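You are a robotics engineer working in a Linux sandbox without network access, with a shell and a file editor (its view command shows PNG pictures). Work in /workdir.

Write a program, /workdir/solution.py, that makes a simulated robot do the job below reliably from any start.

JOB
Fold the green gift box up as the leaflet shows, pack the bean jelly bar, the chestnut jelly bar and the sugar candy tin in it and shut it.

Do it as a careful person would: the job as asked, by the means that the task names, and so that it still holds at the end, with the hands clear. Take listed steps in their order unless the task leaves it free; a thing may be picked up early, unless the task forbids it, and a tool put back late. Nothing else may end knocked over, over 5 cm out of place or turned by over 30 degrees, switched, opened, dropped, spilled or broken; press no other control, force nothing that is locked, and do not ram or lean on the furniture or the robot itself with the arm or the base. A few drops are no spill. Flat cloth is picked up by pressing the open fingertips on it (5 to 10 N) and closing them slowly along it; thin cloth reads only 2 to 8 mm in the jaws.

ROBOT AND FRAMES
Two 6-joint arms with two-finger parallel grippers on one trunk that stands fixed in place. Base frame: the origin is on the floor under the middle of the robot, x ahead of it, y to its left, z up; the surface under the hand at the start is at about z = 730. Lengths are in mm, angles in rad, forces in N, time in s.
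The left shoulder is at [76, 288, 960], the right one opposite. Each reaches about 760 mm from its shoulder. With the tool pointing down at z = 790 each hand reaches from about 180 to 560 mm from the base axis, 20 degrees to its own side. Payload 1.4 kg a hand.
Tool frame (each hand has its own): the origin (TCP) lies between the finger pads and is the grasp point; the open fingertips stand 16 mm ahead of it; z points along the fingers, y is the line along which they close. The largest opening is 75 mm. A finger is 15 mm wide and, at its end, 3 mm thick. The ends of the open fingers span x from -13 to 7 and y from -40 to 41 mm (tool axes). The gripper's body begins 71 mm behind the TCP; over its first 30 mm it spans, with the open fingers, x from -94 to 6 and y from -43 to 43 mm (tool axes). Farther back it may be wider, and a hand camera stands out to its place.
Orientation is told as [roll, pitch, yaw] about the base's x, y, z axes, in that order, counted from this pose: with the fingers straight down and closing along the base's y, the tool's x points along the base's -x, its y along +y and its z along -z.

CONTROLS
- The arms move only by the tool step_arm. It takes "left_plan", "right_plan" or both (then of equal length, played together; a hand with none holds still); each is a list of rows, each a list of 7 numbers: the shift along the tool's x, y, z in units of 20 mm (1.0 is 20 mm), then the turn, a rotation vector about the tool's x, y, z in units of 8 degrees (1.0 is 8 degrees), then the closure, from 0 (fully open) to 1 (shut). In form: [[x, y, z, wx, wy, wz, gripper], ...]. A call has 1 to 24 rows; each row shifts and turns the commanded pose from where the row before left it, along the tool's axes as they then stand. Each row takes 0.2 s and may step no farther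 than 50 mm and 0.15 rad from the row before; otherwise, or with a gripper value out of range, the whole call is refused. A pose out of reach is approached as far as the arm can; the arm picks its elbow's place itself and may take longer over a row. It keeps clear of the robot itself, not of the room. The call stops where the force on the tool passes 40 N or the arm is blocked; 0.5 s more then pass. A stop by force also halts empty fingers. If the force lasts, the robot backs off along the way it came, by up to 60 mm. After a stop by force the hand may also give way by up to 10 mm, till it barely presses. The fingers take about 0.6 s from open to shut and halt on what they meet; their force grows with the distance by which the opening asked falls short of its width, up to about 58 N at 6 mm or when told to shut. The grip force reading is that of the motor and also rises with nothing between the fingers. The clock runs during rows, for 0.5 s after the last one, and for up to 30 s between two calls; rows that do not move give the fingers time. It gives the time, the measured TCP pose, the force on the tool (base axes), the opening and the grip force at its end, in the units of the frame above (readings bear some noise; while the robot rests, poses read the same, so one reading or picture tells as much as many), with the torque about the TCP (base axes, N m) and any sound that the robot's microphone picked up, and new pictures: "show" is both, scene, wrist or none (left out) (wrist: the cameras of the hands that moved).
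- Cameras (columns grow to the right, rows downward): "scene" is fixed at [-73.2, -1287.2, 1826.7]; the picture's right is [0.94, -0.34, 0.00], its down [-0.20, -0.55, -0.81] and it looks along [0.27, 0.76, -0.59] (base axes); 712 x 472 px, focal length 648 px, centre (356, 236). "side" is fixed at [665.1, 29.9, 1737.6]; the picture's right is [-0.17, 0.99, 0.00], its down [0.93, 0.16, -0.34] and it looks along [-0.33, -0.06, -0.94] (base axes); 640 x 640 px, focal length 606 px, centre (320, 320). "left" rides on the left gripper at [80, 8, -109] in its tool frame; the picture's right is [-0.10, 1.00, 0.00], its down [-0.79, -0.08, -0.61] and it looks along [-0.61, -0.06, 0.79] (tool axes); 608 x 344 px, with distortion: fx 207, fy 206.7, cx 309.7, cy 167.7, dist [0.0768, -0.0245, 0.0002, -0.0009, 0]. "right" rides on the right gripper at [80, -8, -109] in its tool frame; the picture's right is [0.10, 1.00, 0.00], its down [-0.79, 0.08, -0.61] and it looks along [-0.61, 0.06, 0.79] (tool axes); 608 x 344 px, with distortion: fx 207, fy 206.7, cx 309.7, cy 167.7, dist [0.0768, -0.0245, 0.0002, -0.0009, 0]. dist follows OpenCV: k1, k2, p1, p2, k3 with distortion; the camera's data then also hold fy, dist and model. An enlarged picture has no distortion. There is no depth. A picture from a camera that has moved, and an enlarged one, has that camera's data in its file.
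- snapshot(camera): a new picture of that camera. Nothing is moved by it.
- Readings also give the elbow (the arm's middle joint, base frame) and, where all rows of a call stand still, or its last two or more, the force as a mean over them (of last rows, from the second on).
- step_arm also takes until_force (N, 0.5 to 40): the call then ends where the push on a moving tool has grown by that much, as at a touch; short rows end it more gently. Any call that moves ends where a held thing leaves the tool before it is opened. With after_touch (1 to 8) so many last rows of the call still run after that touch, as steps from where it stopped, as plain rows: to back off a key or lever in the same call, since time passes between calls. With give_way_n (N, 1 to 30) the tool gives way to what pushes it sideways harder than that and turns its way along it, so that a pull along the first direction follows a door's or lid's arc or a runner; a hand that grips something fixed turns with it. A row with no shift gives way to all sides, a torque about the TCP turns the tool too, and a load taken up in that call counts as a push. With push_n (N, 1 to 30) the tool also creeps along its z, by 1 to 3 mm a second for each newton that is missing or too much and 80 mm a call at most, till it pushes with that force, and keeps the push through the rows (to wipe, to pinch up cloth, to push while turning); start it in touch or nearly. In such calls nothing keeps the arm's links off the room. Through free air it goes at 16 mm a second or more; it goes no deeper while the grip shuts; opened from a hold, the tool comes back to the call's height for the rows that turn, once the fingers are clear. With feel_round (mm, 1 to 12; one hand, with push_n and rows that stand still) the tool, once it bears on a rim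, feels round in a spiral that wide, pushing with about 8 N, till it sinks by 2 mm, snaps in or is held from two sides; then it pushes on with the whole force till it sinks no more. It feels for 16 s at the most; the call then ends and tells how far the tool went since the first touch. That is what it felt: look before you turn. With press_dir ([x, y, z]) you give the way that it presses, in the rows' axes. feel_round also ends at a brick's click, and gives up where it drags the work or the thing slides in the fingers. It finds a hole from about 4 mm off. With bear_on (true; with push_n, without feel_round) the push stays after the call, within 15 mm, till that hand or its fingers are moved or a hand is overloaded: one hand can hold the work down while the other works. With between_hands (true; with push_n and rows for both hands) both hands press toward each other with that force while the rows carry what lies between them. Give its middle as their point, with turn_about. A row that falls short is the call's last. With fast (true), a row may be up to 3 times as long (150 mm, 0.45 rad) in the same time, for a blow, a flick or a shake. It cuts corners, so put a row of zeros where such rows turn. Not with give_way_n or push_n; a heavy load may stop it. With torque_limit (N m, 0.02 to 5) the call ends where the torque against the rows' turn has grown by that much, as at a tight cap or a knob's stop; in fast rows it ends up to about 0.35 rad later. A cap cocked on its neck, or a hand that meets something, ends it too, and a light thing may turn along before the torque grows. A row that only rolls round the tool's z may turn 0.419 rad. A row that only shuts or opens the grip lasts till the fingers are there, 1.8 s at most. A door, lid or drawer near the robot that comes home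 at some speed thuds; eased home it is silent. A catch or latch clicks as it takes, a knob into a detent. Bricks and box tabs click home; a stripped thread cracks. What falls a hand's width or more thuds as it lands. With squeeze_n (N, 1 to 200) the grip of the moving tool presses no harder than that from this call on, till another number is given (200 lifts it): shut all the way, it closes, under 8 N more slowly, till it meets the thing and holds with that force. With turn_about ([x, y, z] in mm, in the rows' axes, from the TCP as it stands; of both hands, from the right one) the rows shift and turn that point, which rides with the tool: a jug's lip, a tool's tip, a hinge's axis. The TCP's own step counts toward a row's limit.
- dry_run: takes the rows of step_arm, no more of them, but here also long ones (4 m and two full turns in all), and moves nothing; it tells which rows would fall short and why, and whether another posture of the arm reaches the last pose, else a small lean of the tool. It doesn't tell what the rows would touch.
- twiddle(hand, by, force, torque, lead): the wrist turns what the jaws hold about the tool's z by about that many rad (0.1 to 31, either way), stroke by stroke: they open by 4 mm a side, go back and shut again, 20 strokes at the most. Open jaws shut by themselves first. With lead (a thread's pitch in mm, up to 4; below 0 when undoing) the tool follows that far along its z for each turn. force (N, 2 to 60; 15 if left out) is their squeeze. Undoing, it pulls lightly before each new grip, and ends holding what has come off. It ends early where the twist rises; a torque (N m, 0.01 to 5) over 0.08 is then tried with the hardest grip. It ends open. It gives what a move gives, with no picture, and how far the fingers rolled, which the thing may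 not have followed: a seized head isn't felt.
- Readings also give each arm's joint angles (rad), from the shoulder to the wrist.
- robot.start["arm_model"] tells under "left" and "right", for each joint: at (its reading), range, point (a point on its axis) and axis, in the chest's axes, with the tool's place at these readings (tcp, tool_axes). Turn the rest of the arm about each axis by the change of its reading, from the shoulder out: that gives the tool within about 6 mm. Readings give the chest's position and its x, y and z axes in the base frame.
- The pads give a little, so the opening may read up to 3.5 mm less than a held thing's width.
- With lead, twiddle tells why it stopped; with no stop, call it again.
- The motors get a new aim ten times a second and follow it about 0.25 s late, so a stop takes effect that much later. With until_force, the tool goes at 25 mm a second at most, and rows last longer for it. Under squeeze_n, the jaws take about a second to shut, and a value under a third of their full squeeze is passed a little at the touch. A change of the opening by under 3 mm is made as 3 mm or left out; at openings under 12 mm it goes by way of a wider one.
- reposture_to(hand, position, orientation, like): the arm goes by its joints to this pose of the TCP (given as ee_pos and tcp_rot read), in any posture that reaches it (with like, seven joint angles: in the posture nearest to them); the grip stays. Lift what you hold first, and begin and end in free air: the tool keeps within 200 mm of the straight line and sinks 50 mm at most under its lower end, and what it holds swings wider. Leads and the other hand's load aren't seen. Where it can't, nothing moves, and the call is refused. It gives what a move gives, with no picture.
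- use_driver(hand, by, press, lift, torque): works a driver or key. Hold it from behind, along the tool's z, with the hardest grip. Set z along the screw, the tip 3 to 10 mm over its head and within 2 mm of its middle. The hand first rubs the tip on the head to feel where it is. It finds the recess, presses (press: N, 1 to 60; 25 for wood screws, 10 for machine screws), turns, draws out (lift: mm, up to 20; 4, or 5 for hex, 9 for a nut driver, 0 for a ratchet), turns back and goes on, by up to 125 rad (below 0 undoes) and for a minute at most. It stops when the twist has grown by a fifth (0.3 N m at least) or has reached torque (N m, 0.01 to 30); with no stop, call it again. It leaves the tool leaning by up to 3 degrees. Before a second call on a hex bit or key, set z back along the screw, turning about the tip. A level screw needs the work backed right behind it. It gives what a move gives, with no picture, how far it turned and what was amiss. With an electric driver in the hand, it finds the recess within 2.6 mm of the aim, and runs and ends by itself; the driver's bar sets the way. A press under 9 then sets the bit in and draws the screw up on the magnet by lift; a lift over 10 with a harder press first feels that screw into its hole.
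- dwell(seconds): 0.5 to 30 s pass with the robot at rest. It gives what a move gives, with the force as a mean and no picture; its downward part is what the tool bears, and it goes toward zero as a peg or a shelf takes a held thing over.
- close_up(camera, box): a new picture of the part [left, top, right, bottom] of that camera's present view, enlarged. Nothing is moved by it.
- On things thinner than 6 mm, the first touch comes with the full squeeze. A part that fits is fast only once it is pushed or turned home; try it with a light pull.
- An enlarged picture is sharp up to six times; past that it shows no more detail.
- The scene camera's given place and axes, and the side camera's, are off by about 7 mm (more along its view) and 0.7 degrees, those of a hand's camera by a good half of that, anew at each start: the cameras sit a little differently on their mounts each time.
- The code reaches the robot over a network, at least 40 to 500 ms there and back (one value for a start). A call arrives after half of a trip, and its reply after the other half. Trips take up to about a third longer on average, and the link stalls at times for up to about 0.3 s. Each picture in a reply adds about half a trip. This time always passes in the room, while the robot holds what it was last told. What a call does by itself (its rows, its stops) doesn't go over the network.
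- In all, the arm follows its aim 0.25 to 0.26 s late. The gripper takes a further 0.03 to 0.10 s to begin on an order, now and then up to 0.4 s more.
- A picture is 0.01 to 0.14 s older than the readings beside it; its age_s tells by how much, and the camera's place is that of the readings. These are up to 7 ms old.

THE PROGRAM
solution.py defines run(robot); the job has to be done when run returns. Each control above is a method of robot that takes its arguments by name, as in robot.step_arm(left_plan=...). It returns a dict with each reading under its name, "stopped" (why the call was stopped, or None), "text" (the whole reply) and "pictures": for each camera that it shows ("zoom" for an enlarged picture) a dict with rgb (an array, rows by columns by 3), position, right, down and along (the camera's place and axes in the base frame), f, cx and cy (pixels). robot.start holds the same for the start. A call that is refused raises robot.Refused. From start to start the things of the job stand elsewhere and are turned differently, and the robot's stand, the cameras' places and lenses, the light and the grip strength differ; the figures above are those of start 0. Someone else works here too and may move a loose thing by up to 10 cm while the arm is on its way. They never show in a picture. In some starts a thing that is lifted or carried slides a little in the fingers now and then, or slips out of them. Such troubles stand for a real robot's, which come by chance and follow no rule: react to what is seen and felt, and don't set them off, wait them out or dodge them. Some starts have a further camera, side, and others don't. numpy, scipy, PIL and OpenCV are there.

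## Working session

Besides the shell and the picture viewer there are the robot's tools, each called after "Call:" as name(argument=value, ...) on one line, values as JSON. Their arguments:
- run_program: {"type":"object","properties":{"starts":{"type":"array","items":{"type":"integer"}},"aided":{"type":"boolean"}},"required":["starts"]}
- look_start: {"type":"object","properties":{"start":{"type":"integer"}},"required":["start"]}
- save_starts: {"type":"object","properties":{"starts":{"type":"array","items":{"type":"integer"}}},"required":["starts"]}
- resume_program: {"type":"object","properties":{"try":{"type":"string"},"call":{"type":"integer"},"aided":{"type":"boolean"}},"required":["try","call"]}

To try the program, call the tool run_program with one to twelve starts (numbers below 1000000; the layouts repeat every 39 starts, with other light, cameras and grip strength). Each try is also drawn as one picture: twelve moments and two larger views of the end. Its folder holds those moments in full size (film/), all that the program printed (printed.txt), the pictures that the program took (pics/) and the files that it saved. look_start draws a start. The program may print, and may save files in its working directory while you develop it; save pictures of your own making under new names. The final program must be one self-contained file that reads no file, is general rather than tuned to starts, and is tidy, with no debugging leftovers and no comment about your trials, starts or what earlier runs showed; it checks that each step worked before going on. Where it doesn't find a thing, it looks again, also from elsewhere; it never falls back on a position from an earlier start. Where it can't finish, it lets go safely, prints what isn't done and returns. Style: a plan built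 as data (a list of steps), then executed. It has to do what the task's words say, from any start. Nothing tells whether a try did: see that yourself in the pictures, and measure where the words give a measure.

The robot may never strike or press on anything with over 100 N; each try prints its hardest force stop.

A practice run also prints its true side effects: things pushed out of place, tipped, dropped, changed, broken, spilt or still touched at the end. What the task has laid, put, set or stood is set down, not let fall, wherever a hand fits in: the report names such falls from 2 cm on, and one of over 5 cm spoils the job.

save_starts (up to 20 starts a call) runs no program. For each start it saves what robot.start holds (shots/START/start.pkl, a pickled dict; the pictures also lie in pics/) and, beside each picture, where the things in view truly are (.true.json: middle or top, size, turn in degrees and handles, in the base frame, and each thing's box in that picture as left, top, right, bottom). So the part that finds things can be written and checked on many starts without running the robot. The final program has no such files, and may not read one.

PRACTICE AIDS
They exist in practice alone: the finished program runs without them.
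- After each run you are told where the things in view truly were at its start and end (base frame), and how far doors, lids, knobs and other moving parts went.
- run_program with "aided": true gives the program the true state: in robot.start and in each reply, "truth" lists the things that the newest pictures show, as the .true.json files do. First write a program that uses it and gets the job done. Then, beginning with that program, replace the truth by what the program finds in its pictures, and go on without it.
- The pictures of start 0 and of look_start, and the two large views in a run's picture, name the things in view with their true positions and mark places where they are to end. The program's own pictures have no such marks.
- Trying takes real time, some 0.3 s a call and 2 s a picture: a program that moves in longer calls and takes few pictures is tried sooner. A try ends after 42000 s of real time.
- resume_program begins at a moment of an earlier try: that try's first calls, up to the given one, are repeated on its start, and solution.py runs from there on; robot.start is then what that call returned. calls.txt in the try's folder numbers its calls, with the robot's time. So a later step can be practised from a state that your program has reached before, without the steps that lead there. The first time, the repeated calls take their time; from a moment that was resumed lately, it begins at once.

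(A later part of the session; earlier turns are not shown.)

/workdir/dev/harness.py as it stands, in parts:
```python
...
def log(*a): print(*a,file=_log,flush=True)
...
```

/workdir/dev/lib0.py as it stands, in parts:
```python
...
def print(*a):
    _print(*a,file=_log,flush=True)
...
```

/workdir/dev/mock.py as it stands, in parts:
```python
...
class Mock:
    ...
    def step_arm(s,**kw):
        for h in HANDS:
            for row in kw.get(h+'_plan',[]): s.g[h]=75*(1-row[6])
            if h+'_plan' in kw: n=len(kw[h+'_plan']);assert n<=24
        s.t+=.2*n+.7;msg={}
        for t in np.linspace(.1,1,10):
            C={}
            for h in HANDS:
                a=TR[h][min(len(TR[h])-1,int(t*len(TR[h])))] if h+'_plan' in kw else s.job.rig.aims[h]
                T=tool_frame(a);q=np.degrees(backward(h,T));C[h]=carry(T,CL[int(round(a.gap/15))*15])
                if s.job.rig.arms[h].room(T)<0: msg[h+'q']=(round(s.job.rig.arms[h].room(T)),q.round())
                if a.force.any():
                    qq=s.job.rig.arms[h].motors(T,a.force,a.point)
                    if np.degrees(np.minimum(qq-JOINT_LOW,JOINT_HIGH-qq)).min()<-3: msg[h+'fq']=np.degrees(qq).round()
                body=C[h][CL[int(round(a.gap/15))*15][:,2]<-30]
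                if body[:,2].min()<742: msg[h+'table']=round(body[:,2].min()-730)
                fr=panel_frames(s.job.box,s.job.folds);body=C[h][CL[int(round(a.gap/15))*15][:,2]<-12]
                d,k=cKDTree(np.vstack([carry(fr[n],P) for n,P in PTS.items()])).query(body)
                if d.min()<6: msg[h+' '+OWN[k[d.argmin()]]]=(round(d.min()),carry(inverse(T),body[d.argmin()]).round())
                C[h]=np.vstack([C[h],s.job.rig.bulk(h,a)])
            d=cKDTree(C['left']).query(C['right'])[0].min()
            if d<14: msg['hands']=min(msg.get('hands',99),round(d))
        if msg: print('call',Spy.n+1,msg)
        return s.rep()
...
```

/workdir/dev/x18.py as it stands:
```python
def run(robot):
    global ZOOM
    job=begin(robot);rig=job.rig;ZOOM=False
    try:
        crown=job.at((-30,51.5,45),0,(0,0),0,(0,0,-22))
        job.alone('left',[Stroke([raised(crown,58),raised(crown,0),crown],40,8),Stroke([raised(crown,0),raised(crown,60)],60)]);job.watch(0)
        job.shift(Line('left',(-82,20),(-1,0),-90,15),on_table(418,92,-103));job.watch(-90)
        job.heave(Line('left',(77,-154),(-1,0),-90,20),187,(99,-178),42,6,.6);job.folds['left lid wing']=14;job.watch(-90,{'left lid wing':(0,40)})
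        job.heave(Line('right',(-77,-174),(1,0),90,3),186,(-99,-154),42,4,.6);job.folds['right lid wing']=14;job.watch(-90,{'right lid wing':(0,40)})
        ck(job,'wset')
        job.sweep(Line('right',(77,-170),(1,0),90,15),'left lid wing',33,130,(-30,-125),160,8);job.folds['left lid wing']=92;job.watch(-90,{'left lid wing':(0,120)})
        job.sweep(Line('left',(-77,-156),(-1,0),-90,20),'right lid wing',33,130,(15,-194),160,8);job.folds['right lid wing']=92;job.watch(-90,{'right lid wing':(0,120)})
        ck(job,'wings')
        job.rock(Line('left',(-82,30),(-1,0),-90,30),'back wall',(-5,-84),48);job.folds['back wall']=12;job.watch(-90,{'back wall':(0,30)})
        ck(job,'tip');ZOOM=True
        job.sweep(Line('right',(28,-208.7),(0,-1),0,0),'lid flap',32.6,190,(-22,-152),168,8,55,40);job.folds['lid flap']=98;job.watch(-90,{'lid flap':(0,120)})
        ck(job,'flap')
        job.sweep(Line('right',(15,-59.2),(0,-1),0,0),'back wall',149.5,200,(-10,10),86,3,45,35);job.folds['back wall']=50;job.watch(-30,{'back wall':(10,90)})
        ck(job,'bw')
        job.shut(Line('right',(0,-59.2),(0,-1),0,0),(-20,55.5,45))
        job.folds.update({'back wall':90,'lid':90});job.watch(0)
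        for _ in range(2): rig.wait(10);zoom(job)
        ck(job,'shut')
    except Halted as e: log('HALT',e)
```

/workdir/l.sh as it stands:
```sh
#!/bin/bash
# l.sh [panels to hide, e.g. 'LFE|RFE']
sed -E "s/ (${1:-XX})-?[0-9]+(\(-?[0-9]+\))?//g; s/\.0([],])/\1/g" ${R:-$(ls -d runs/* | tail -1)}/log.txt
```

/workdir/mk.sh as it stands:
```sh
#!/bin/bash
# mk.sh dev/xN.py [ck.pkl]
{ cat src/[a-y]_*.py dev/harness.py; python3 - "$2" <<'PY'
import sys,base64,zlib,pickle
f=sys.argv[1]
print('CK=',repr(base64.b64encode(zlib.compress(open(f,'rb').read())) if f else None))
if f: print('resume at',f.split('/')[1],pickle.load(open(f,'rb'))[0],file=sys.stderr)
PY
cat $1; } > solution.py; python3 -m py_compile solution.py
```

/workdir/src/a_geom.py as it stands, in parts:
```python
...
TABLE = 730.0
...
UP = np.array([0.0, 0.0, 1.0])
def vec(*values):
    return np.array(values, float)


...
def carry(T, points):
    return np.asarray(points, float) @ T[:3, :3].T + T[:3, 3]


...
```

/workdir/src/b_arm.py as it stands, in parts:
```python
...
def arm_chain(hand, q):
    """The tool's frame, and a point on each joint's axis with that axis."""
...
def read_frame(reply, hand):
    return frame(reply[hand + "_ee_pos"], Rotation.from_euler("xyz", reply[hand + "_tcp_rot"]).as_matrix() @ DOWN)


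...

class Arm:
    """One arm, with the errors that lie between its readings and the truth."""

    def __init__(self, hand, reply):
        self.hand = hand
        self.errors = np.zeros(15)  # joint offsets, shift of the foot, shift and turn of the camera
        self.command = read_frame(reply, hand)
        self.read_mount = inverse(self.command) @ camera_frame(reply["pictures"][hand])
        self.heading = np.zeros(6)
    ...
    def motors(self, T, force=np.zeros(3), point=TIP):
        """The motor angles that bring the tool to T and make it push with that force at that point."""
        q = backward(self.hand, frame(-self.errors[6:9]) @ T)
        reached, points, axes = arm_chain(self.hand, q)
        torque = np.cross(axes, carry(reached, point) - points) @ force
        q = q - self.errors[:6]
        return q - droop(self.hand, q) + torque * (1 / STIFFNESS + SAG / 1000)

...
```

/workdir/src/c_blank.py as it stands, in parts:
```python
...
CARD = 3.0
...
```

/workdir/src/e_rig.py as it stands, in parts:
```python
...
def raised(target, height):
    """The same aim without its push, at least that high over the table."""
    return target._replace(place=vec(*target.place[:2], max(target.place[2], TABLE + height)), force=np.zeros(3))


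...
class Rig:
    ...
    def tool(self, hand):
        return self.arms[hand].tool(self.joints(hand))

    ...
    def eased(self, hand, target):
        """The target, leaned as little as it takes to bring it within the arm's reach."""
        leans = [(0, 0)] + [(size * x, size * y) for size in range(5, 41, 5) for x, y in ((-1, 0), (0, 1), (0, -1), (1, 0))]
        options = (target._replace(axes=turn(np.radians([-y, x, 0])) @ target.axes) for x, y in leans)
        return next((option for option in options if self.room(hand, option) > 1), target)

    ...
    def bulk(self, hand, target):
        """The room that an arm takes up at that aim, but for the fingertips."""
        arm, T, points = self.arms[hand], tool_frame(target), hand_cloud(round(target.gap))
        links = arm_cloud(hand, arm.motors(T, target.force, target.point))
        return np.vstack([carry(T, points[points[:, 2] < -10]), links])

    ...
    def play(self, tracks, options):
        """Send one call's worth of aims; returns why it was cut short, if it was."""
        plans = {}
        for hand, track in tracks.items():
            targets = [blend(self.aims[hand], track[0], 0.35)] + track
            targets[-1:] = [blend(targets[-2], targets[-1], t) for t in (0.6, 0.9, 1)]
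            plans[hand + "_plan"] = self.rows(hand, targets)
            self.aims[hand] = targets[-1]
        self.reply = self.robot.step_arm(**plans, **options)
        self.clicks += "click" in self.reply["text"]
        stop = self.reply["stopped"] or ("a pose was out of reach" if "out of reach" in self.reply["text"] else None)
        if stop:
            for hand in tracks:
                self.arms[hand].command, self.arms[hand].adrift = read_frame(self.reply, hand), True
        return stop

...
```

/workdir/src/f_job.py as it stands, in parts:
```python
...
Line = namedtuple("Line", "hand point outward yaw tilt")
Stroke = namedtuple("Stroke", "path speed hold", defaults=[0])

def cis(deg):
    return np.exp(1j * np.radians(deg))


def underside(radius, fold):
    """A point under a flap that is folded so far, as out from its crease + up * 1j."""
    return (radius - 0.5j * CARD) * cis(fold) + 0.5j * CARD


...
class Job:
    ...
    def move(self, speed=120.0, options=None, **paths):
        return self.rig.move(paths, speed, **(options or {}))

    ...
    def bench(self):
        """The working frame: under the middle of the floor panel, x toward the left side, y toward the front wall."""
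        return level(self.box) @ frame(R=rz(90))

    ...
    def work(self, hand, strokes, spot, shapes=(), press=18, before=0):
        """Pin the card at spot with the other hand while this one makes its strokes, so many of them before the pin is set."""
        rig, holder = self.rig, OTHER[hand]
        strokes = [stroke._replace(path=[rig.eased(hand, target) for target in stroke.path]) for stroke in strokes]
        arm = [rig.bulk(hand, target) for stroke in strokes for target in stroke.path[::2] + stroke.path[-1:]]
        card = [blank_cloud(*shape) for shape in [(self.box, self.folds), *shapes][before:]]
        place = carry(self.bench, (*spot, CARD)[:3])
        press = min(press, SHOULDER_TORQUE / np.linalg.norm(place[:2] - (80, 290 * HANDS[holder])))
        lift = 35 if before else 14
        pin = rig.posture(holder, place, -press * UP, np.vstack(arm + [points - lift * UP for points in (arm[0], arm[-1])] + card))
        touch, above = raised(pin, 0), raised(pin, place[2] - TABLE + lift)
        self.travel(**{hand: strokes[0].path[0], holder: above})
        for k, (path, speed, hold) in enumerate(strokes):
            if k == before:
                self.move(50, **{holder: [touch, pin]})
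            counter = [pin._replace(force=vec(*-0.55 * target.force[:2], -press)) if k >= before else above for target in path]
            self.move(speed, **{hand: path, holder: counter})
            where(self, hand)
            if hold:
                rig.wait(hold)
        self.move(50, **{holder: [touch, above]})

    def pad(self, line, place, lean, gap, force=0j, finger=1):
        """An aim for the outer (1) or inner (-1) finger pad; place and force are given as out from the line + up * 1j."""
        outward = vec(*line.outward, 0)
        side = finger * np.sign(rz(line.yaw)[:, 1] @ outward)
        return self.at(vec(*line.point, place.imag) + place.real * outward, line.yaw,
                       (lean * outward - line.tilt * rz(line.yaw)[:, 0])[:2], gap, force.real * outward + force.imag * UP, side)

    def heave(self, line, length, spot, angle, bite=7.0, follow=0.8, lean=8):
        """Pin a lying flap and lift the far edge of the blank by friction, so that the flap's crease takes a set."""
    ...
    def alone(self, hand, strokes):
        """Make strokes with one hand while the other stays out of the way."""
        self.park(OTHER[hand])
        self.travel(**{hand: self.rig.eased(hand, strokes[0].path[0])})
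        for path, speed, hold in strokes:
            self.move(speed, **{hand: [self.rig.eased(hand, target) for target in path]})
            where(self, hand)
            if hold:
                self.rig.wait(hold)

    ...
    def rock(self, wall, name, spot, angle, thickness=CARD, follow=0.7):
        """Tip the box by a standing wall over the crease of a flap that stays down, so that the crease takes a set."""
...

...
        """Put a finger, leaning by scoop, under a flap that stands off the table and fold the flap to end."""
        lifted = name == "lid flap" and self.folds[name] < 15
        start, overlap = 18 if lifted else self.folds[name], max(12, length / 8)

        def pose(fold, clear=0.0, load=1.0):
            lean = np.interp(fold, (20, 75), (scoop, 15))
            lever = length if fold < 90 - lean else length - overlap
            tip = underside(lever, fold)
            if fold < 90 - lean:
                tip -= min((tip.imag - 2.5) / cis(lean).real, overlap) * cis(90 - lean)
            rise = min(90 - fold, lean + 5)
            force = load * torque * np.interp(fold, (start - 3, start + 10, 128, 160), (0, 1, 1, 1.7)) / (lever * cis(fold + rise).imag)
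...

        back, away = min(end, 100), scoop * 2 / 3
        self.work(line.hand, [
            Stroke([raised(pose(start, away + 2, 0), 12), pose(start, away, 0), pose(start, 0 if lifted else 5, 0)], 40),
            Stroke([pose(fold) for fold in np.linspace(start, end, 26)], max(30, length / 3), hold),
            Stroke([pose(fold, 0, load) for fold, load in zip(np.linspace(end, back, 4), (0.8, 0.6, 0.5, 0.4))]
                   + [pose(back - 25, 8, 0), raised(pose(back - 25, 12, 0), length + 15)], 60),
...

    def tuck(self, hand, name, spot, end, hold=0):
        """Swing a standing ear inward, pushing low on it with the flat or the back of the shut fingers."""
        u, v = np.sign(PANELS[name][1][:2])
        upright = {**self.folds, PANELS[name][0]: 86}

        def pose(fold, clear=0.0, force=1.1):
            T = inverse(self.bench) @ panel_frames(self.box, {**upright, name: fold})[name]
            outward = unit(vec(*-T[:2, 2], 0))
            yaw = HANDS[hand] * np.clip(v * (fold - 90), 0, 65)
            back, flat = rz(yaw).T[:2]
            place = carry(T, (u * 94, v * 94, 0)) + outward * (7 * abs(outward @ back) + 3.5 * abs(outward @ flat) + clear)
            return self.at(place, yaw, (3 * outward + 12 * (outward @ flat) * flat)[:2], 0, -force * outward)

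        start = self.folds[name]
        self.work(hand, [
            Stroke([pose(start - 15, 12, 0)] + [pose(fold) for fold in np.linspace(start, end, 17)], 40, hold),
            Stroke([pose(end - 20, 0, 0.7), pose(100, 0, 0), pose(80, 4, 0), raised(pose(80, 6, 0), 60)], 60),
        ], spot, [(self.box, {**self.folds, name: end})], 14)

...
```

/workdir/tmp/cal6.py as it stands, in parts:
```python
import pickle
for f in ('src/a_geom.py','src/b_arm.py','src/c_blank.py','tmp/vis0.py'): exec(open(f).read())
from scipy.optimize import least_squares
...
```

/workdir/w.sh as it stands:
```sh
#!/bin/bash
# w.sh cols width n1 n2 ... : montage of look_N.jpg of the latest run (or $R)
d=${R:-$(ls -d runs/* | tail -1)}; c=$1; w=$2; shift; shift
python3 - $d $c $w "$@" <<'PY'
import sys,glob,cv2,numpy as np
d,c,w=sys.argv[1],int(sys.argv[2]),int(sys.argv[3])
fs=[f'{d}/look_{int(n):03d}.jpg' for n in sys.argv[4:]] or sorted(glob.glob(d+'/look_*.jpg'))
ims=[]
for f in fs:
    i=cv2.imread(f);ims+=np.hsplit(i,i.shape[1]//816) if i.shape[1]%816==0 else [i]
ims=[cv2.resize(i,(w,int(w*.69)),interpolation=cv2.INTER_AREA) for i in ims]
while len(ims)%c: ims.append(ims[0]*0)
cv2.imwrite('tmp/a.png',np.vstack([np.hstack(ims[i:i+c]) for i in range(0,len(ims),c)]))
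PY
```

Call:
resume_program(try="054_start17", call=225, aided=true)

```text
start 17: the program ran to its end; ended at 638 s after 22 calls; force stops 0; side effects: sweets box right dust is still touched; sweets box left dust is still touched; picture: runs/057_start17/film.png
truly, at the start (base frame, mm): green gift box middle [393.0, 41.0, 731.0], turned -78.0 degrees; bean jelly bar middle [400.0, 340.0, 739.0], turned -83.0 degrees; green gift box inside top [394.0, 41.0, 733.0], turned -78.0 degrees; chestnut jelly bar middle [511.0, 240.0, 739.0], turned -125.0 degrees; sugar candy tin middle [324.0, -154.0, 739.0], turned -108.0 degrees; green gift box inner wall middle [268.0, 15.0, 731.0], turned to -0.0 degrees (shut 90.0, open 0.0); green gift box wall top middle [291.0, 20.0, 731.0], turned to -0.0 degrees (shut 90.0, open 0.0); green gift box front wall middle [315.0, 25.0, 731.0], turned to -0.0 degrees (shut 90.0, open 0.0); green gift box right front ear middle [333.0, -75.0, 731.0], turned to -0.0 degrees (shut 90.0, open 0.0); green gift box left side middle [372.0, 141.0, 731.0], turned to 0.0 degrees (shut 90.0, open 0.0); green gift box left back ear middle [450.0, 157.0, 731.0], turned to 0.0 degrees (shut 90.0, open 0.0); green gift box left front ear middle [293.0, 124.0, 731.0], turned to -0.0 degrees (shut 90.0, open 0.0); green gift box right side middle [413.0, -59.0, 731.0], turned to 0.0 degrees (shut 90.0, open 0.0); green gift box left lid wing middle [528.0, 162.0, 731.0], turned to 0.0 degrees (shut 90.0, open 0.0); green gift box back wall middle [471.0, 57.0, 731.0], turned to -0.0 degrees (shut 90.0, open 0.0); green gift box right back ear middle [491.0, -43.0, 731.0], turned to 0.0 degrees (shut 90.0, open 0.0)
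truly, at the end (base frame, mm): green gift box middle [432.0, 90.0, 744.0], turned 167.0 degrees; bean jelly bar middle [400.0, 340.0, 739.0], turned -83.0 degrees; green gift box inside top [432.0, 89.0, 746.0], turned 167.0 degrees; chestnut jelly bar middle [511.0, 240.0, 739.0], turned -125.0 degrees; sugar candy tin middle [312.0, -158.0, 739.0], turned -107.0 degrees; green gift box right lid wing middle [308.0, -41.0, 759.0], turned to 0.7 degrees (shut 90.0, open 0.0); green gift box left lid wing middle [485.0, -83.0, 733.0], turned to 4.6 degrees (shut 90.0, open 0.0); green gift box lid middle [397.0, -60.0, 745.0], turned to -0.7 degrees (shut 90.0, open 0.0); green gift box right back ear middle [365.0, 43.0, 774.0], turned to 76.0 degrees (shut 90.0, open 0.0); green gift box back wall middle [414.0, 13.0, 745.0], turned to 0.0 degrees (shut 90.0, open 0.0); green gift box lid flap middle [381.0, -128.0, 745.0], turned to 0.0 degrees (shut 90.0, open 0.0); green gift box left back ear middle [479.0, 22.0, 757.0], turned to 89.4 degrees (shut 90.0, open 0.0); green gift box right side middle [357.0, 108.0, 777.0], turned to 90.3 degrees (shut 90.0, open 0.0); green gift box left side middle [514.0, 71.0, 752.0], turned to 88.9 degrees (shut 90.0, open 0.0); green gift box inner wall middle [447.0, 141.0, 765.0], turned to 91.0 degrees (shut 90.0, open 0.0); green gift box wall top middle [451.0, 144.0, 784.0], turned to 88.0 degrees (shut 90.0, open 0.0)
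truly, parts that move: green gift box inner wall turns from 90 (shut) to 0 (open) degrees: -0 at the start, -0 to 97.1 on the way, 91 at the end; green gift box wall top turns from 90 (shut) to 0 (open) degrees: -0 at the start, -0 to 88 on the way, 88 at the end; green gift box front wall turns from 90 (shut) to 0 (open) degrees: -0 at the start, -0 to 89.4 on the way, 89.3 at the end; green gift box right front ear turns from 90 (shut) to 0 (open) degrees: -0 at the start, -0 to 89.5 on the way, 89.5 at the end; green gift box left side turns from 90 (shut) to 0 (open) degrees: 0 at the start, 0 to 88.9 on the way, 88.9 at the end; green gift box left back ear turns from 90 (shut) to 0 (open) degrees: 0 at the start, 0 to 89.4 on the way, 89.4 at the end; green gift box left front ear turns from 90 (shut) to 0 (open) degrees: -0 at the start, -0 to -0 on the way, -0 at the end; green gift box right side turns from 90 (shut) to 0 (open) degrees: 0 at the start, 0 to 90.3 on the way, 90.3 at the end
```

```bash
cd /workdir; ./l.sh 'LFE|RFE|FW|IW'; ./w.sh 7 275
```

```text
    228 left at [-52.3 -28.9  37.8] aim [-51.5 -30.   45.1] F [ 0.6  0.3 20.1] gap 0.0
    230 left at [-50.4 -29.7  59.2] aim [-51.6 -30.   60.1] F [ 0.5 -0.3 -1.3] gap 0.0
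  look 233 hit 396/37 box [386.5  75.3 729.8] [  0.1   0.  -76.5] ([401, 75, 732], -76, 0) WT90(88) LS90(89) LBE88(89) RS91(90) RBE75(76)
    236 left at [-21.4 -82.2  18.4] aim [-20.  -82.   20.2] F [ 0.1 -0.   0.4] gap 2.0
    238 left at [-63.9 -30.2  18.3] aim [-63.4 -29.9  20.1] F [-0.4 -2.3  0.1] gap 2.0
    240 left at [-62.3 -30.   59. ] aim [-63.4 -29.9  60.1] F [ 0.3  0.1 -0.8] gap 30.6
  look 243 hit 380/51 box [416.1  91.7 729.8] [   0.     0.1 -103.1] ([430, 91, 732], 257, 0) WT90(88) LS90(89) LBE90(89) RS91(90) RBE75(76) RW3
   posture right 12 0 [ 10. -20.]
    246 left at [ 148.1 -105.2    4.1] aim [ 154.  -110.     0.2] F [-3.2 -5.8  6.2] gap 63.2
   !! 247 left hand out of reach, approached as far as the arm can: row 8 (row 8: the arm would meet the other arm; short by 3.0 mm and 0.017 rad)
HALT a pose was out of reach
```

View /workdir/tmp/a.png

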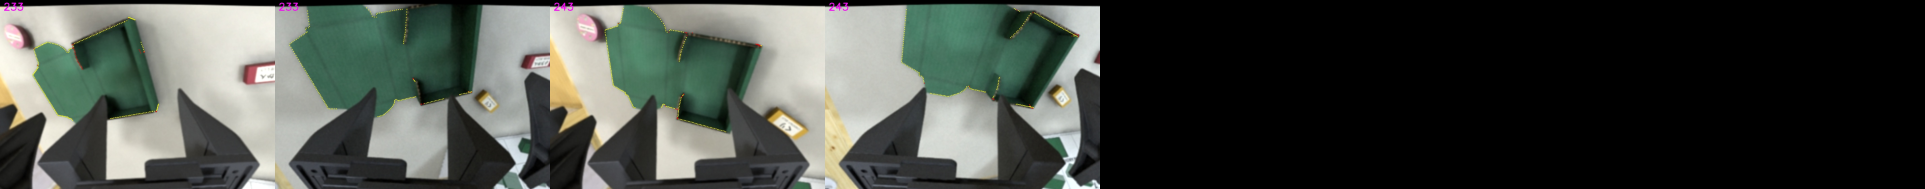

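```bash
cd /workdir
python3 - <<'E'
s=open('src/b_arm.py').read()
s=s.replace('''class Arm:''','''def skeleton(hand, q):
    """Points along the links from the elbow to the wrist."""
    points = arm_chain(hand, q)[1]
    return np.vstack([np.linspace(points[2], points[3], 12), np.linspace(points[3], points[4], 4)])


class Arm:''')
open('src/b_arm.py','w').write(s)
s=open('src/e_rig.py').read()
s=s.replace('''        stop = self.reply["stopped"] or ("a pose was out of reach" if "out of reach" in self.reply["text"] else None)
        if stop:
            for hand in tracks:
                self.arms[hand].command, self.arms[hand].adrift = read_frame(self.reply, hand), True
''','''        short = sum(float(mm) + 100 * float(rad) for mm, rad in re.findall(r"short by ([\\d.]+) mm and ([\\d.]+) rad", self.reply["text"]))
        stop = self.reply["stopped"] or ("a pose was out of reach" if short > 25 else None)
        for hand in tracks:
            self.arms[hand].adrift |= bool(stop or short)
            if stop:
                self.arms[hand].command = read_frame(self.reply, hand)
''')
open('src/e_rig.py','w').write(s)
s=open('dev/mock.py').read()
s=s.replace("            d=cKDTree(C['left'])","            sk=cKDTree(SK['left']).query(SK['right'])[0].min()\n            if sk<160: msg['skel']=min(msg.get('skel',999),round(sk))\n            d=cKDTree(C['left'])").replace("            C={}\n","            C={};SK={}\n").replace("                C[h]=np.vstack([C[h],s.job.rig.bulk(h,a)])","                C[h]=np.vstack([C[h],s.job.rig.bulk(h,a)]);SK[h]=skeleton(h,s.job.rig.arms[h].motors(T,a.force,a.point))")
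open('dev/mock.py','w').write(s)
E
./mk.sh dev/x18.py runs/054_start17/ck_roll.pkl && python3 dev/mock.py -v | grep -E 'skel|posture|ck'; grep -n -i -E "meet|skeleton" -r runs/035*/log.txt | head -20; head -c 1500 runs/035*/log.txt
```

```text
   posture right 13 0 [  0. -30.]
call 247 {'skel': 158}
call 248 {'skel': 160}
   posture left 16 -90 [-10.   0.]
call 254 {'skel': 118, 'hands': 7}
call 255 {'skel': 127}
call 256 {'skel': 141}
call 257 {'skel': 148}
call 259 {'skel': 137}
call 260 {'skel': 113, 'hands': 9}
== ck wset 263 t 677.3000000000001
   posture left 4 30 [-20.  20.]
   posture right 7 0 [  0. -30.]
== ck wings 285 t 749.6999999999999
   posture right 8 -30 [-20. -30.]
== ck tip 298 t 778.2
   posture left 10 30 [-20.  20.]
== ck flap 312 t 814.2
   posture left 5 0 [-10.  10.]
== ck bw 326 t 843.5999999999999
   posture left 10 0 [10. 40.]
== ck shut 348 t 895.7999999999998
mock ok t=896resume at 054_start17 225
```

```bash
cd /workdir; python3 - <<'E'
s=open('dev/x18.py').read()
s=s.replace("job.heave(Line('right',(-77,-174),(1,0),90,3),186,(-99,-154),42,4,.6)","job.rock(Line('left',(53,-55.8),(0,1),0,0),'right lid wing',(-100,-172),42,CARD,1)")
s=s.replace("Line('left',(77,-154),(-1,0),-90,20),187,(99,-178)","Line('left',(77,-156),(-1,0),-90,25),187,(99,-182)")
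open('dev/x18.py','w').write(s)
E
./mk.sh dev/x18.py runs/054_start17/ck_roll.pkl && python3 dev/mock.py -v | grep -v ' at ' | head -12
```

```text
   posture right 18 0 [  0. -20.]
call 247 {'skel': 150}
call 248 {'skel': 154}
   posture right 17 -60 [-10.   0.]
call 257 {'skel': 152}
call 259 {'skel': 152}
== ck wset 265 t 673.1000000000001
   posture left 4 30 [-20.  20.]
   posture right 7 0 [  0. -30.]
== ck wings 287 t 745.5
   posture right 8 -30 [-20. -30.]
call 290 {'left WT': (5, array([  8.,   4., -20.]))}resume at 054_start17 225
```

Call:
resume_program(try="054_start17", call=225, aided=true)

```text
start 17: the program ran to its end; ended at 750 s after 56 calls; force stops 0; side effects: sweets box right dust is still touched; picture: runs/058_start17/film.png
truly, at the start (base frame, mm): green gift box middle [393.0, 41.0, 731.0], turned -78.0 degrees; bean jelly bar middle [400.0, 340.0, 739.0], turned -83.0 degrees; green gift box inside top [394.0, 41.0, 733.0], turned -78.0 degrees; chestnut jelly bar middle [511.0, 240.0, 739.0], turned -125.0 degrees; sugar candy tin middle [324.0, -154.0, 739.0], turned -108.0 degrees; green gift box inner wall middle [268.0, 15.0, 731.0], turned to -0.0 degrees (shut 90.0, open 0.0); green gift box wall top middle [291.0, 20.0, 731.0], turned to -0.0 degrees (shut 90.0, open 0.0); green gift box front wall middle [315.0, 25.0, 731.0], turned to -0.0 degrees (shut 90.0, open 0.0); green gift box right front ear middle [333.0, -75.0, 731.0], turned to -0.0 degrees (shut 90.0, open 0.0); green gift box left side middle [372.0, 141.0, 731.0], turned to 0.0 degrees (shut 90.0, open 0.0); green gift box left back ear middle [450.0, 157.0, 731.0], turned to 0.0 degrees (shut 90.0, open 0.0); green gift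 box left front ear middle [293.0, 124.0, 731.0], turned to -0.0 degrees (shut 90.0, open 0.0); green gift box right side middle [413.0, -59.0, 731.0], turned to 0.0 degrees (shut 90.0, open 0.0); green gift box left lid wing middle [528.0, 162.0, 731.0], turned to 0.0 degrees (shut 90.0, open 0.0); green gift box back wall middle [471.0, 57.0, 731.0], turned to -0.0 degrees (shut 90.0, open 0.0); green gift box right back ear middle [491.0, -43.0, 731.0], turned to 0.0 degrees (shut 90.0, open 0.0)
truly, at the end (base frame, mm): green gift box middle [435.0, 89.0, 732.0], turned 166.0 degrees; bean jelly bar middle [400.0, 340.0, 739.0], turned -83.0 degrees; green gift box inside top [435.0, 87.0, 733.0], turned 166.0 degrees; chestnut jelly bar middle [511.0, 240.0, 739.0], turned -125.0 degrees; sugar candy tin middle [312.0, -158.0, 739.0], turned -107.0 degrees; green gift box right lid wing middle [308.0, -41.0, 734.0], turned to 10.6 degrees (shut 90.0, open 0.0); green gift box lid flap middle [381.0, -129.0, 732.0], turned to 0.1 degrees (shut 90.0, open 0.0); green gift box lid middle [398.0, -61.0, 731.0], turned to 0.4 degrees (shut 90.0, open 0.0); green gift box left lid wing middle [479.0, -83.0, 745.0], turned to 63.5 degrees (shut 90.0, open 0.0); green gift box right back ear middle [363.0, 43.0, 752.0], turned to 76.0 degrees (shut 90.0, open 0.0); green gift box back wall middle [416.0, 11.0, 732.0], turned to -0.5 degrees (shut 90.0, open 0.0); green gift box right side middle [356.0, 108.0, 752.0], turned to 90.3 degrees (shut 90.0, open 0.0); green gift box left back ear middle [478.0, 21.0, 753.0], turned to 89.7 degrees (shut 90.0, open 0.0); green gift box left side middle [515.0, 69.0, 752.0], turned to 88.8 degrees (shut 90.0, open 0.0);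 green gift box inner wall middle [448.0, 140.0, 753.0], turned to 90.9 degrees (shut 90.0, open 0.0); green gift box wall top middle [448.0, 143.0, 773.0], turned to 88.1 degrees (shut 90.0, open 0.0)
truly, parts that move: green gift box inner wall turns from 90 (shut) to 0 (open) degrees: -0 at the start, -0 to 97.1 on the way, 90.9 at the end; green gift box wall top turns from 90 (shut) to 0 (open) degrees: -0 at the start, -0 to 88.4 on the way, 88.1 at the end; green gift box front wall turns from 90 (shut) to 0 (open) degrees: -0 at the start, -0 to 89.4 on the way, 89.3 at the end; green gift box right front ear turns from 90 (shut) to 0 (open) degrees: -0 at the start, -0 to 89.5 on the way, 89.5 at the end; green gift box left side turns from 90 (shut) to 0 (open) degrees: 0 at the start, 0 to 89 on the way, 88.8 at the end; green gift box left back ear turns from 90 (shut) to 0 (open) degrees: 0 at the start, 0 to 90.6 on the way, 89.7 at the end; green gift box left front ear turns from 90 (shut) to 0 (open) degrees: -0 at the start, -0 to 89.5 on the way, 89.5 at the end; green gift box right side turns from 90 (shut) to 0 (open) degrees: 0 at the start, 0 to 90.3 on the way, 90.3 at the end
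```

```bash
cd /workdir; ./l.sh 'LFE|RFE|FW|IW|WT' | tail -n +8; ./w.sh 7 275
```

```text
   posture right 16 0 [  0. -20.]
    246 left at [ 147.5 -105.3    4.3] aim [ 156.  -110.     0.3] F [-4.8 -7.5  5.9] gap 63.2
    247 left at [149.1 -60.9 123.1] aim [155.9 -63.  125.8] F [-1.3 -6.5  2.9] gap 63.3
    248 left at [ 155.2 -124.6   48.4] aim [ 156.  -124.2   50.4] F [ 0.9  0.4 -0.1] gap 62.8
  look 252 hit 390/50 box [417.2  91.3 729.8] [   0.1    0.  -103.4] ([432, 91, 732], 257, 0) LS90 LBE90(89) LW6(12) RS91(90) RBE74(76) RW3
   posture right 17 -60 [-10.   0.]
    255 left at [57.5 51.9 18.5] aim [55.8 53.  20.2] F [0.4 3.3 0.9] gap 2.9
    257 left at [ 56.7   6.8 100.2] aim [ 55.8   7.1 102.4] F [1.6 2.2 0.8] gap 2.9
    259 left at [57.7 49.2 28.7] aim [55.8 50.9 31.5] F [-1.  -3.8  1.1] gap 2.9
    261 left at [57.1 48.  69.3] aim [55.8 47.4 71.3] F [-0.6 -0.4 -0. ] gap 29.6
  look 265 hit 389/54 box [420.3  89.6 729.9] [   0.1   -0.  -104.2] ([434, 89, 732], 256, 0) LS90 LBE91(90) LW8(12) RS91(90) RBE75(76) RW16
== ck wset 265 t 692.0
   posture left 4 30 [-20.  20.]
    268 right at [171.3 114.2   1.7] aim [170.  114.3   2.6] F [-1.   1.6 -0. ] gap 63.1
    270 right at [182.   27.    3.1] aim [170.   57.8  10.2] F [-1.   1.8  9.8] gap 62.8
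    272 right at [169.1  96.   47.2] aim [170.   95.9  48.1] F [-1.1  0.  -1.1] gap 63.1
  look 276 hit 390/56 box [421.   88.6 729.8] [   0.     0.  -104.1] ([434, 89, 732], 256, 0) LS90 LBE92(90) LW63(64) RS91(90) RBE75(76) RW14
   posture right 7 0 [  0. -30.]
    279 left at [ 154.1 -118.8    4.9] aim [ 156.  -112.9    2.8] F [-1.5 -2.8  4.2] gap 63.1
   !! 281 stopped in row 16 (left hand): the arm was blocked (hand on something outside); the commanded pose is now the measured one
HALT stopped in row 16 (left hand): the arm was blocked (hand on something outside); the commanded pose is now the measured one
```

View /workdir/tmp/a.png

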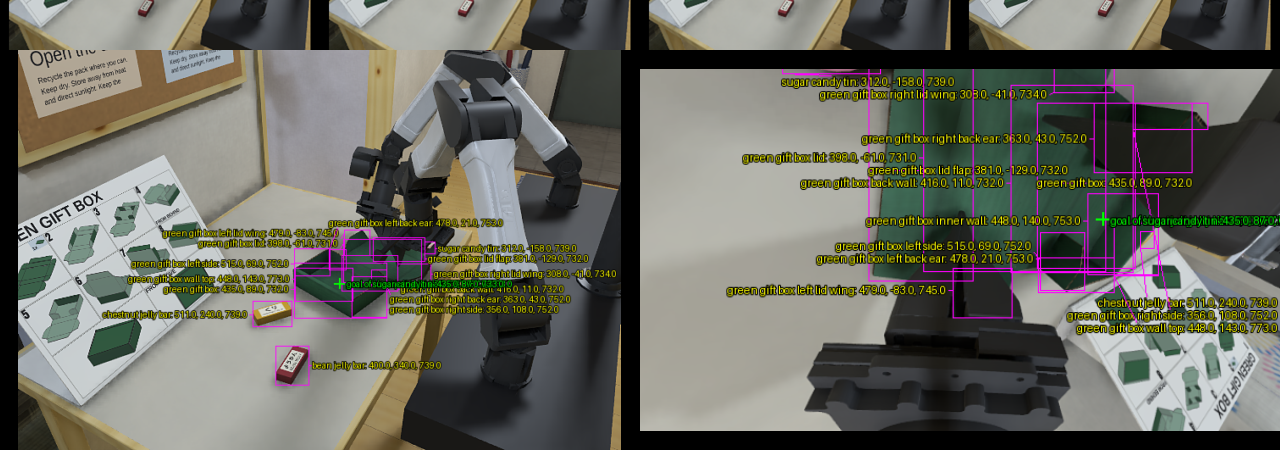

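```bash
cd /workdir; ls runs/058_start17/film; python3 - <<'E'
import cv2,glob,numpy as np
im=cv2.imread('runs/058_start17/film.png');print(im.shape)
cv2.imwrite('tmp/a.png',im[int(im.shape[0]*.55):])
E
```

```text
00_571s.png
01_602s.png
02_602s.png
03_636s.png
04_636s.png
05_671s.png
06_671s.png
07_707s.png
08_707s.png
09_745s.png
10_745s.png
11_750s.png
(1000, 1280, 3)
```

View /workdir/tmp/a.png

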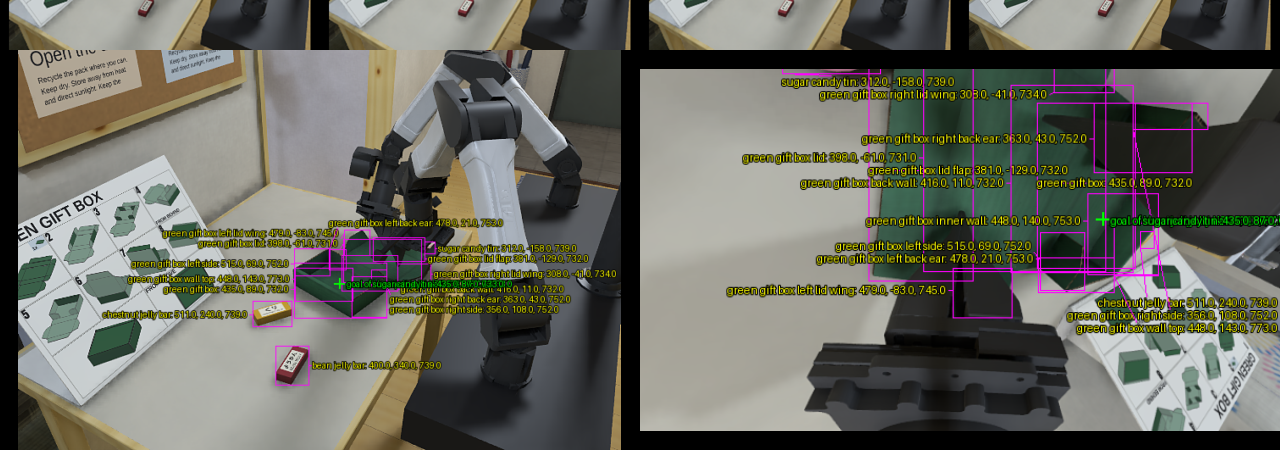

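```bash
cd /workdir
python3 - <<'E'
s=open('src/f_job.py').read()
s=s.replace('Stroke = namedtuple("Stroke", "path speed hold", defaults=[0])','''# A hand's path; steer, if given, yields it piece by piece, according to where the hand has got to.
Stroke = namedtuple("Stroke", "path speed hold steer", defaults=[0, None])''')
s=s.replace('''        for k, (path, speed, hold) in enumerate(strokes):
            if k == before:
                self.move(50, **{holder: [touch, pin]})
            counter = [pin._replace(force=vec(*-0.55 * target.force[:2], -press)) if k >= before else above for target in path]
            self.move(speed, **{hand: path, holder: counter})
''','''        for k, (path, speed, hold, steer) in enumerate(strokes):
            if k == before:
                self.move(50, **{holder: [touch, pin]})
            for piece in steer() if steer else [path]:
                counter = [pin._replace(force=vec(*-0.55 * target.force[:2], -press)) if k >= before else above for target in piece]
                self.move(speed, **{hand: [rig.eased(hand, target) for target in piece], holder: counter})
''').replace("for path, speed, hold in strokes:","for path, speed, hold, _ in strokes:")
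a=s.index('    def sweep(self'); b=s.index('    def tuck(self')
s=s[:a]+'''    def sweep(self, line, name, length, torque, spot, end, hold=0, scoop=15, gap=64):
        """Put a finger, leaning by scoop, under a flap that stands off the table and fold the flap to end."""
        lifted = name == "lid flap" and self.folds[name] < 15
        start, overlap = 18 if lifted else self.folds[name], max(13, length / 8)

        def pose(fold, clear=0.0, load=1.0, ground=3.5):
            lean = np.interp(fold, (20, 75), (scoop, 15))
            lever = np.interp(fold, (75 - lean, 90 - lean), (length, length - overlap))
            slant = cis(max(fold, 90 - lean))
            tip = underside(length, fold)
            tip -= min((tip.imag - ground) / slant.imag, overlap) * slant
            rise = min(90 - fold, lean + 10)
            force = load * torque / (lever * cis(fold + rise).imag)
            return self.pad(line, tip + clear, lean, gap, -force * cis(-rise))

        def miss(target):
            offset = self.bench[:3, :3].T @ (carry(self.rig.tool(line.hand), target.point) - target.place)
            return complex(offset[:2] @ line.outward, offset[2])

        def steer():
            ground = 4.0 + (np.clip(miss(entry).imag, -3, 4) if grounded else 0)
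            fold, load, folds = start, 0.75, np.arange(start, 181, 2)
            for _ in range(16):
                goal = min(end, fold + 20)
                yield [pose(part, 0, load, ground) for part in (fold + 3, (fold + goal) / 2, goal)]
                fold = min(folds, key=lambda part: abs(miss(pose(part, 0, 0, ground))))
                load = np.clip(load + (goal - fold) * length ** 2 / (1500 * torque), 0.2, 2.2)
                log('      steer', round(goal), round(fold), round(load, 2), np.round(miss(pose(fold, 0, 0, ground)), 1), round(ground, 1))
                if fold > end - 4:
                    break

        back, away, entry = min(end, 100), scoop * 2 / 3, pose(start, 0 if lifted else 6, 0)
        grounded = entry.place[2] < TABLE + 4
        self.work(line.hand, [
            Stroke([raised(pose(start, away + 2, 0), 14), pose(start, away, 0, 7), entry._replace(force=-2 * grounded * UP)], 40),
            Stroke([pose(fold) for fold in np.linspace(start, end, 20)], max(30, length / 3), hold, steer),
            Stroke([pose(fold, 0, load) for fold, load in zip(np.linspace(end, back, 4), (0.5, 0.4, 0.3, 0.2))]
                   + [pose(back - 25, 8, 0), raised(pose(back - 25, 12, 0), length + 15)], 60),
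        ], spot, [(self.box, {**self.folds, "back wall": 0, name: fold}) for fold in (min(end, 90), end)], before=int(lifted))

'''+s[b:]
s=s.replace("load + (goal - fold) * length ** 2 / (1500 * torque)","load + (goal - fold) * min(length, 60) ** 2 / (1500 * torque)")
open('src/f_job.py','w').write(s)
s=open('dev/x18.py').read()
s=s.replace("33,130,","33,110,").replace("(-100,-172),42,CARD","(-100,-172),48,CARD").replace("(99,-182),42,6","(99,-182),46,6").replace("32.6,190,","32.6,175,")
open('dev/x18.py','w').write(s)
E
./mk.sh dev/x18.py runs/054_start17/ck_roll.pkl && python3 dev/mock.py | tail -12
```

```text
call 247 {'skel': 147}
call 248 {'skel': 149}
call 302 {'left WT': (5, array([  8.,   4., -20.]))}
call 304 {'left WT': (5, array([  8.,   4., -20.]))}
call 323 {'right FLAP': (3, array([-16., -36., -20.]))}
call 324 {'right FLAP': (0, array([-16., -36., -20.]))}
call 327 {'right FLAP': (0, array([-16., -36., -20.]))}
call 340 {'hands': 12}
call 343 {'hands': 13}
call 362 {'rightq': (0, array([ 41.,  62.,  43.,  59.,  11., -56.]))}
mock ok t=916resume at 054_start17 225
```

Call:
resume_program(try="054_start17", call=225, aided=true)

```text
start 17: the program ran to its end; ended at 955 s after 145 calls; force stops 0; side effects: none; picture: runs/059_start17/film.png
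truly, at the start (base frame, mm): green gift box middle [393.0, 41.0, 731.0], turned -78.0 degrees; bean jelly bar middle [400.0, 340.0, 739.0], turned -83.0 degrees; green gift box inside top [394.0, 41.0, 733.0], turned -78.0 degrees; chestnut jelly bar middle [511.0, 240.0, 739.0], turned -125.0 degrees; sugar candy tin middle [324.0, -154.0, 739.0], turned -108.0 degrees; green gift box inner wall middle [268.0, 15.0, 731.0], turned to -0.0 degrees (shut 90.0, open 0.0); green gift box wall top middle [291.0, 20.0, 731.0], turned to -0.0 degrees (shut 90.0, open 0.0); green gift box front wall middle [315.0, 25.0, 731.0], turned to -0.0 degrees (shut 90.0, open 0.0); green gift box right front ear middle [333.0, -75.0, 731.0], turned to -0.0 degrees (shut 90.0, open 0.0); green gift box left side middle [372.0, 141.0, 731.0], turned to 0.0 degrees (shut 90.0, open 0.0); green gift box left back ear middle [450.0, 157.0, 731.0], turned to 0.0 degrees (shut 90.0, open 0.0); green gift box left front ear middle [293.0, 124.0, 731.0], turned to -0.0 degrees (shut 90.0, open 0.0); green gift box right side middle [413.0, -59.0, 731.0], turned to 0.0 degrees (shut 90.0, open 0.0); green gift box left lid wing middle [528.0, 162.0, 731.0], turned to 0.0 degrees (shut 90.0, open 0.0); green gift box back wall middle [471.0, 57.0, 731.0], turned to -0.0 degrees (shut 90.0, open 0.0); green gift box right back ear middle [491.0, -43.0, 731.0], turned to 0.0 degrees (shut 90.0, open 0.0)
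truly, at the end (base frame, mm): green gift box middle [428.0, 105.0, 732.0], turned 171.0 degrees; bean jelly bar middle [400.0, 340.0, 739.0], turned -83.0 degrees; green gift box inside top [427.0, 103.0, 733.0], turned 171.0 degrees; chestnut jelly bar middle [511.0, 240.0, 739.0], turned -125.0 degrees; sugar candy tin middle [311.0, -160.0, 739.0], turned -106.0 degrees; green gift box lid flap middle [405.0, -44.0, 844.0], turned to 102.9 degrees (shut 90.0, open 0.0); green gift box left lid wing middle [484.0, -24.0, 809.0], turned to 98.0 degrees (shut 90.0, open 0.0); green gift box lid middle [408.0, -22.0, 797.0], turned to 7.2 degrees (shut 90.0, open 0.0); green gift box wall top middle [436.0, 160.0, 773.0], turned to 88.4 degrees (shut 90.0, open 0.0); green gift box right lid wing middle [337.0, -2.0, 809.0], turned to 102.8 degrees (shut 90.0, open 0.0); green gift box front wall middle [437.0, 163.0, 752.0], turned to 89.3 degrees (shut 90.0, open 0.0); green gift box inner wall middle [436.0, 156.0, 753.0], turned to 90.6 degrees (shut 90.0, open 0.0); green gift box right front ear middle [381.0, 169.0, 752.0], turned to 89.5 degrees (shut 90.0, open 0.0); green gift box left back ear middle [477.0, 41.0, 752.0], turned to 89.7 degrees (shut 90.0, open 0.0); green gift box back wall middle [416.0, 31.0, 745.0], turned to 39.4 degrees (shut 90.0, open 0.0); green gift box right side middle [347.0, 117.0, 752.0], turned to 88.9 degrees (shut 90.0, open 0.0)
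truly, parts that move: green gift box inner wall turns from 90 (shut) to 0 (open) degrees: -0 at the start, -0 to 97.1 on the way, 90.6 at the end; green gift box wall top turns from 90 (shut) to 0 (open) degrees: -0 at the start, -0 to 88.5 on the way, 88.4 at the end; green gift box front wall turns from 90 (shut) to 0 (open) degrees: -0 at the start, -0 to 89.5 on the way, 89.3 at the end; green gift box right front ear turns from 90 (shut) to 0 (open) degrees: -0 at the start, -0 to 89.5 on the way, 89.5 at the end; green gift box left side turns from 90 (shut) to 0 (open) degrees: 0 at the start, 0 to 89.3 on the way, 88.9 at the end; green gift box left back ear turns from 90 (shut) to 0 (open) degrees: 0 at the start, 0 to 90.9 on the way, 89.7 at the end; green gift box left front ear turns from 90 (shut) to 0 (open) degrees: -0 at the start, -0 to 89.5 on the way, 89.5 at the end; green gift box right side turns from 90 (shut) to 0 (open) degrees: 0 at the start, 0 to 90.4 on the way, 88.9 at the end
```

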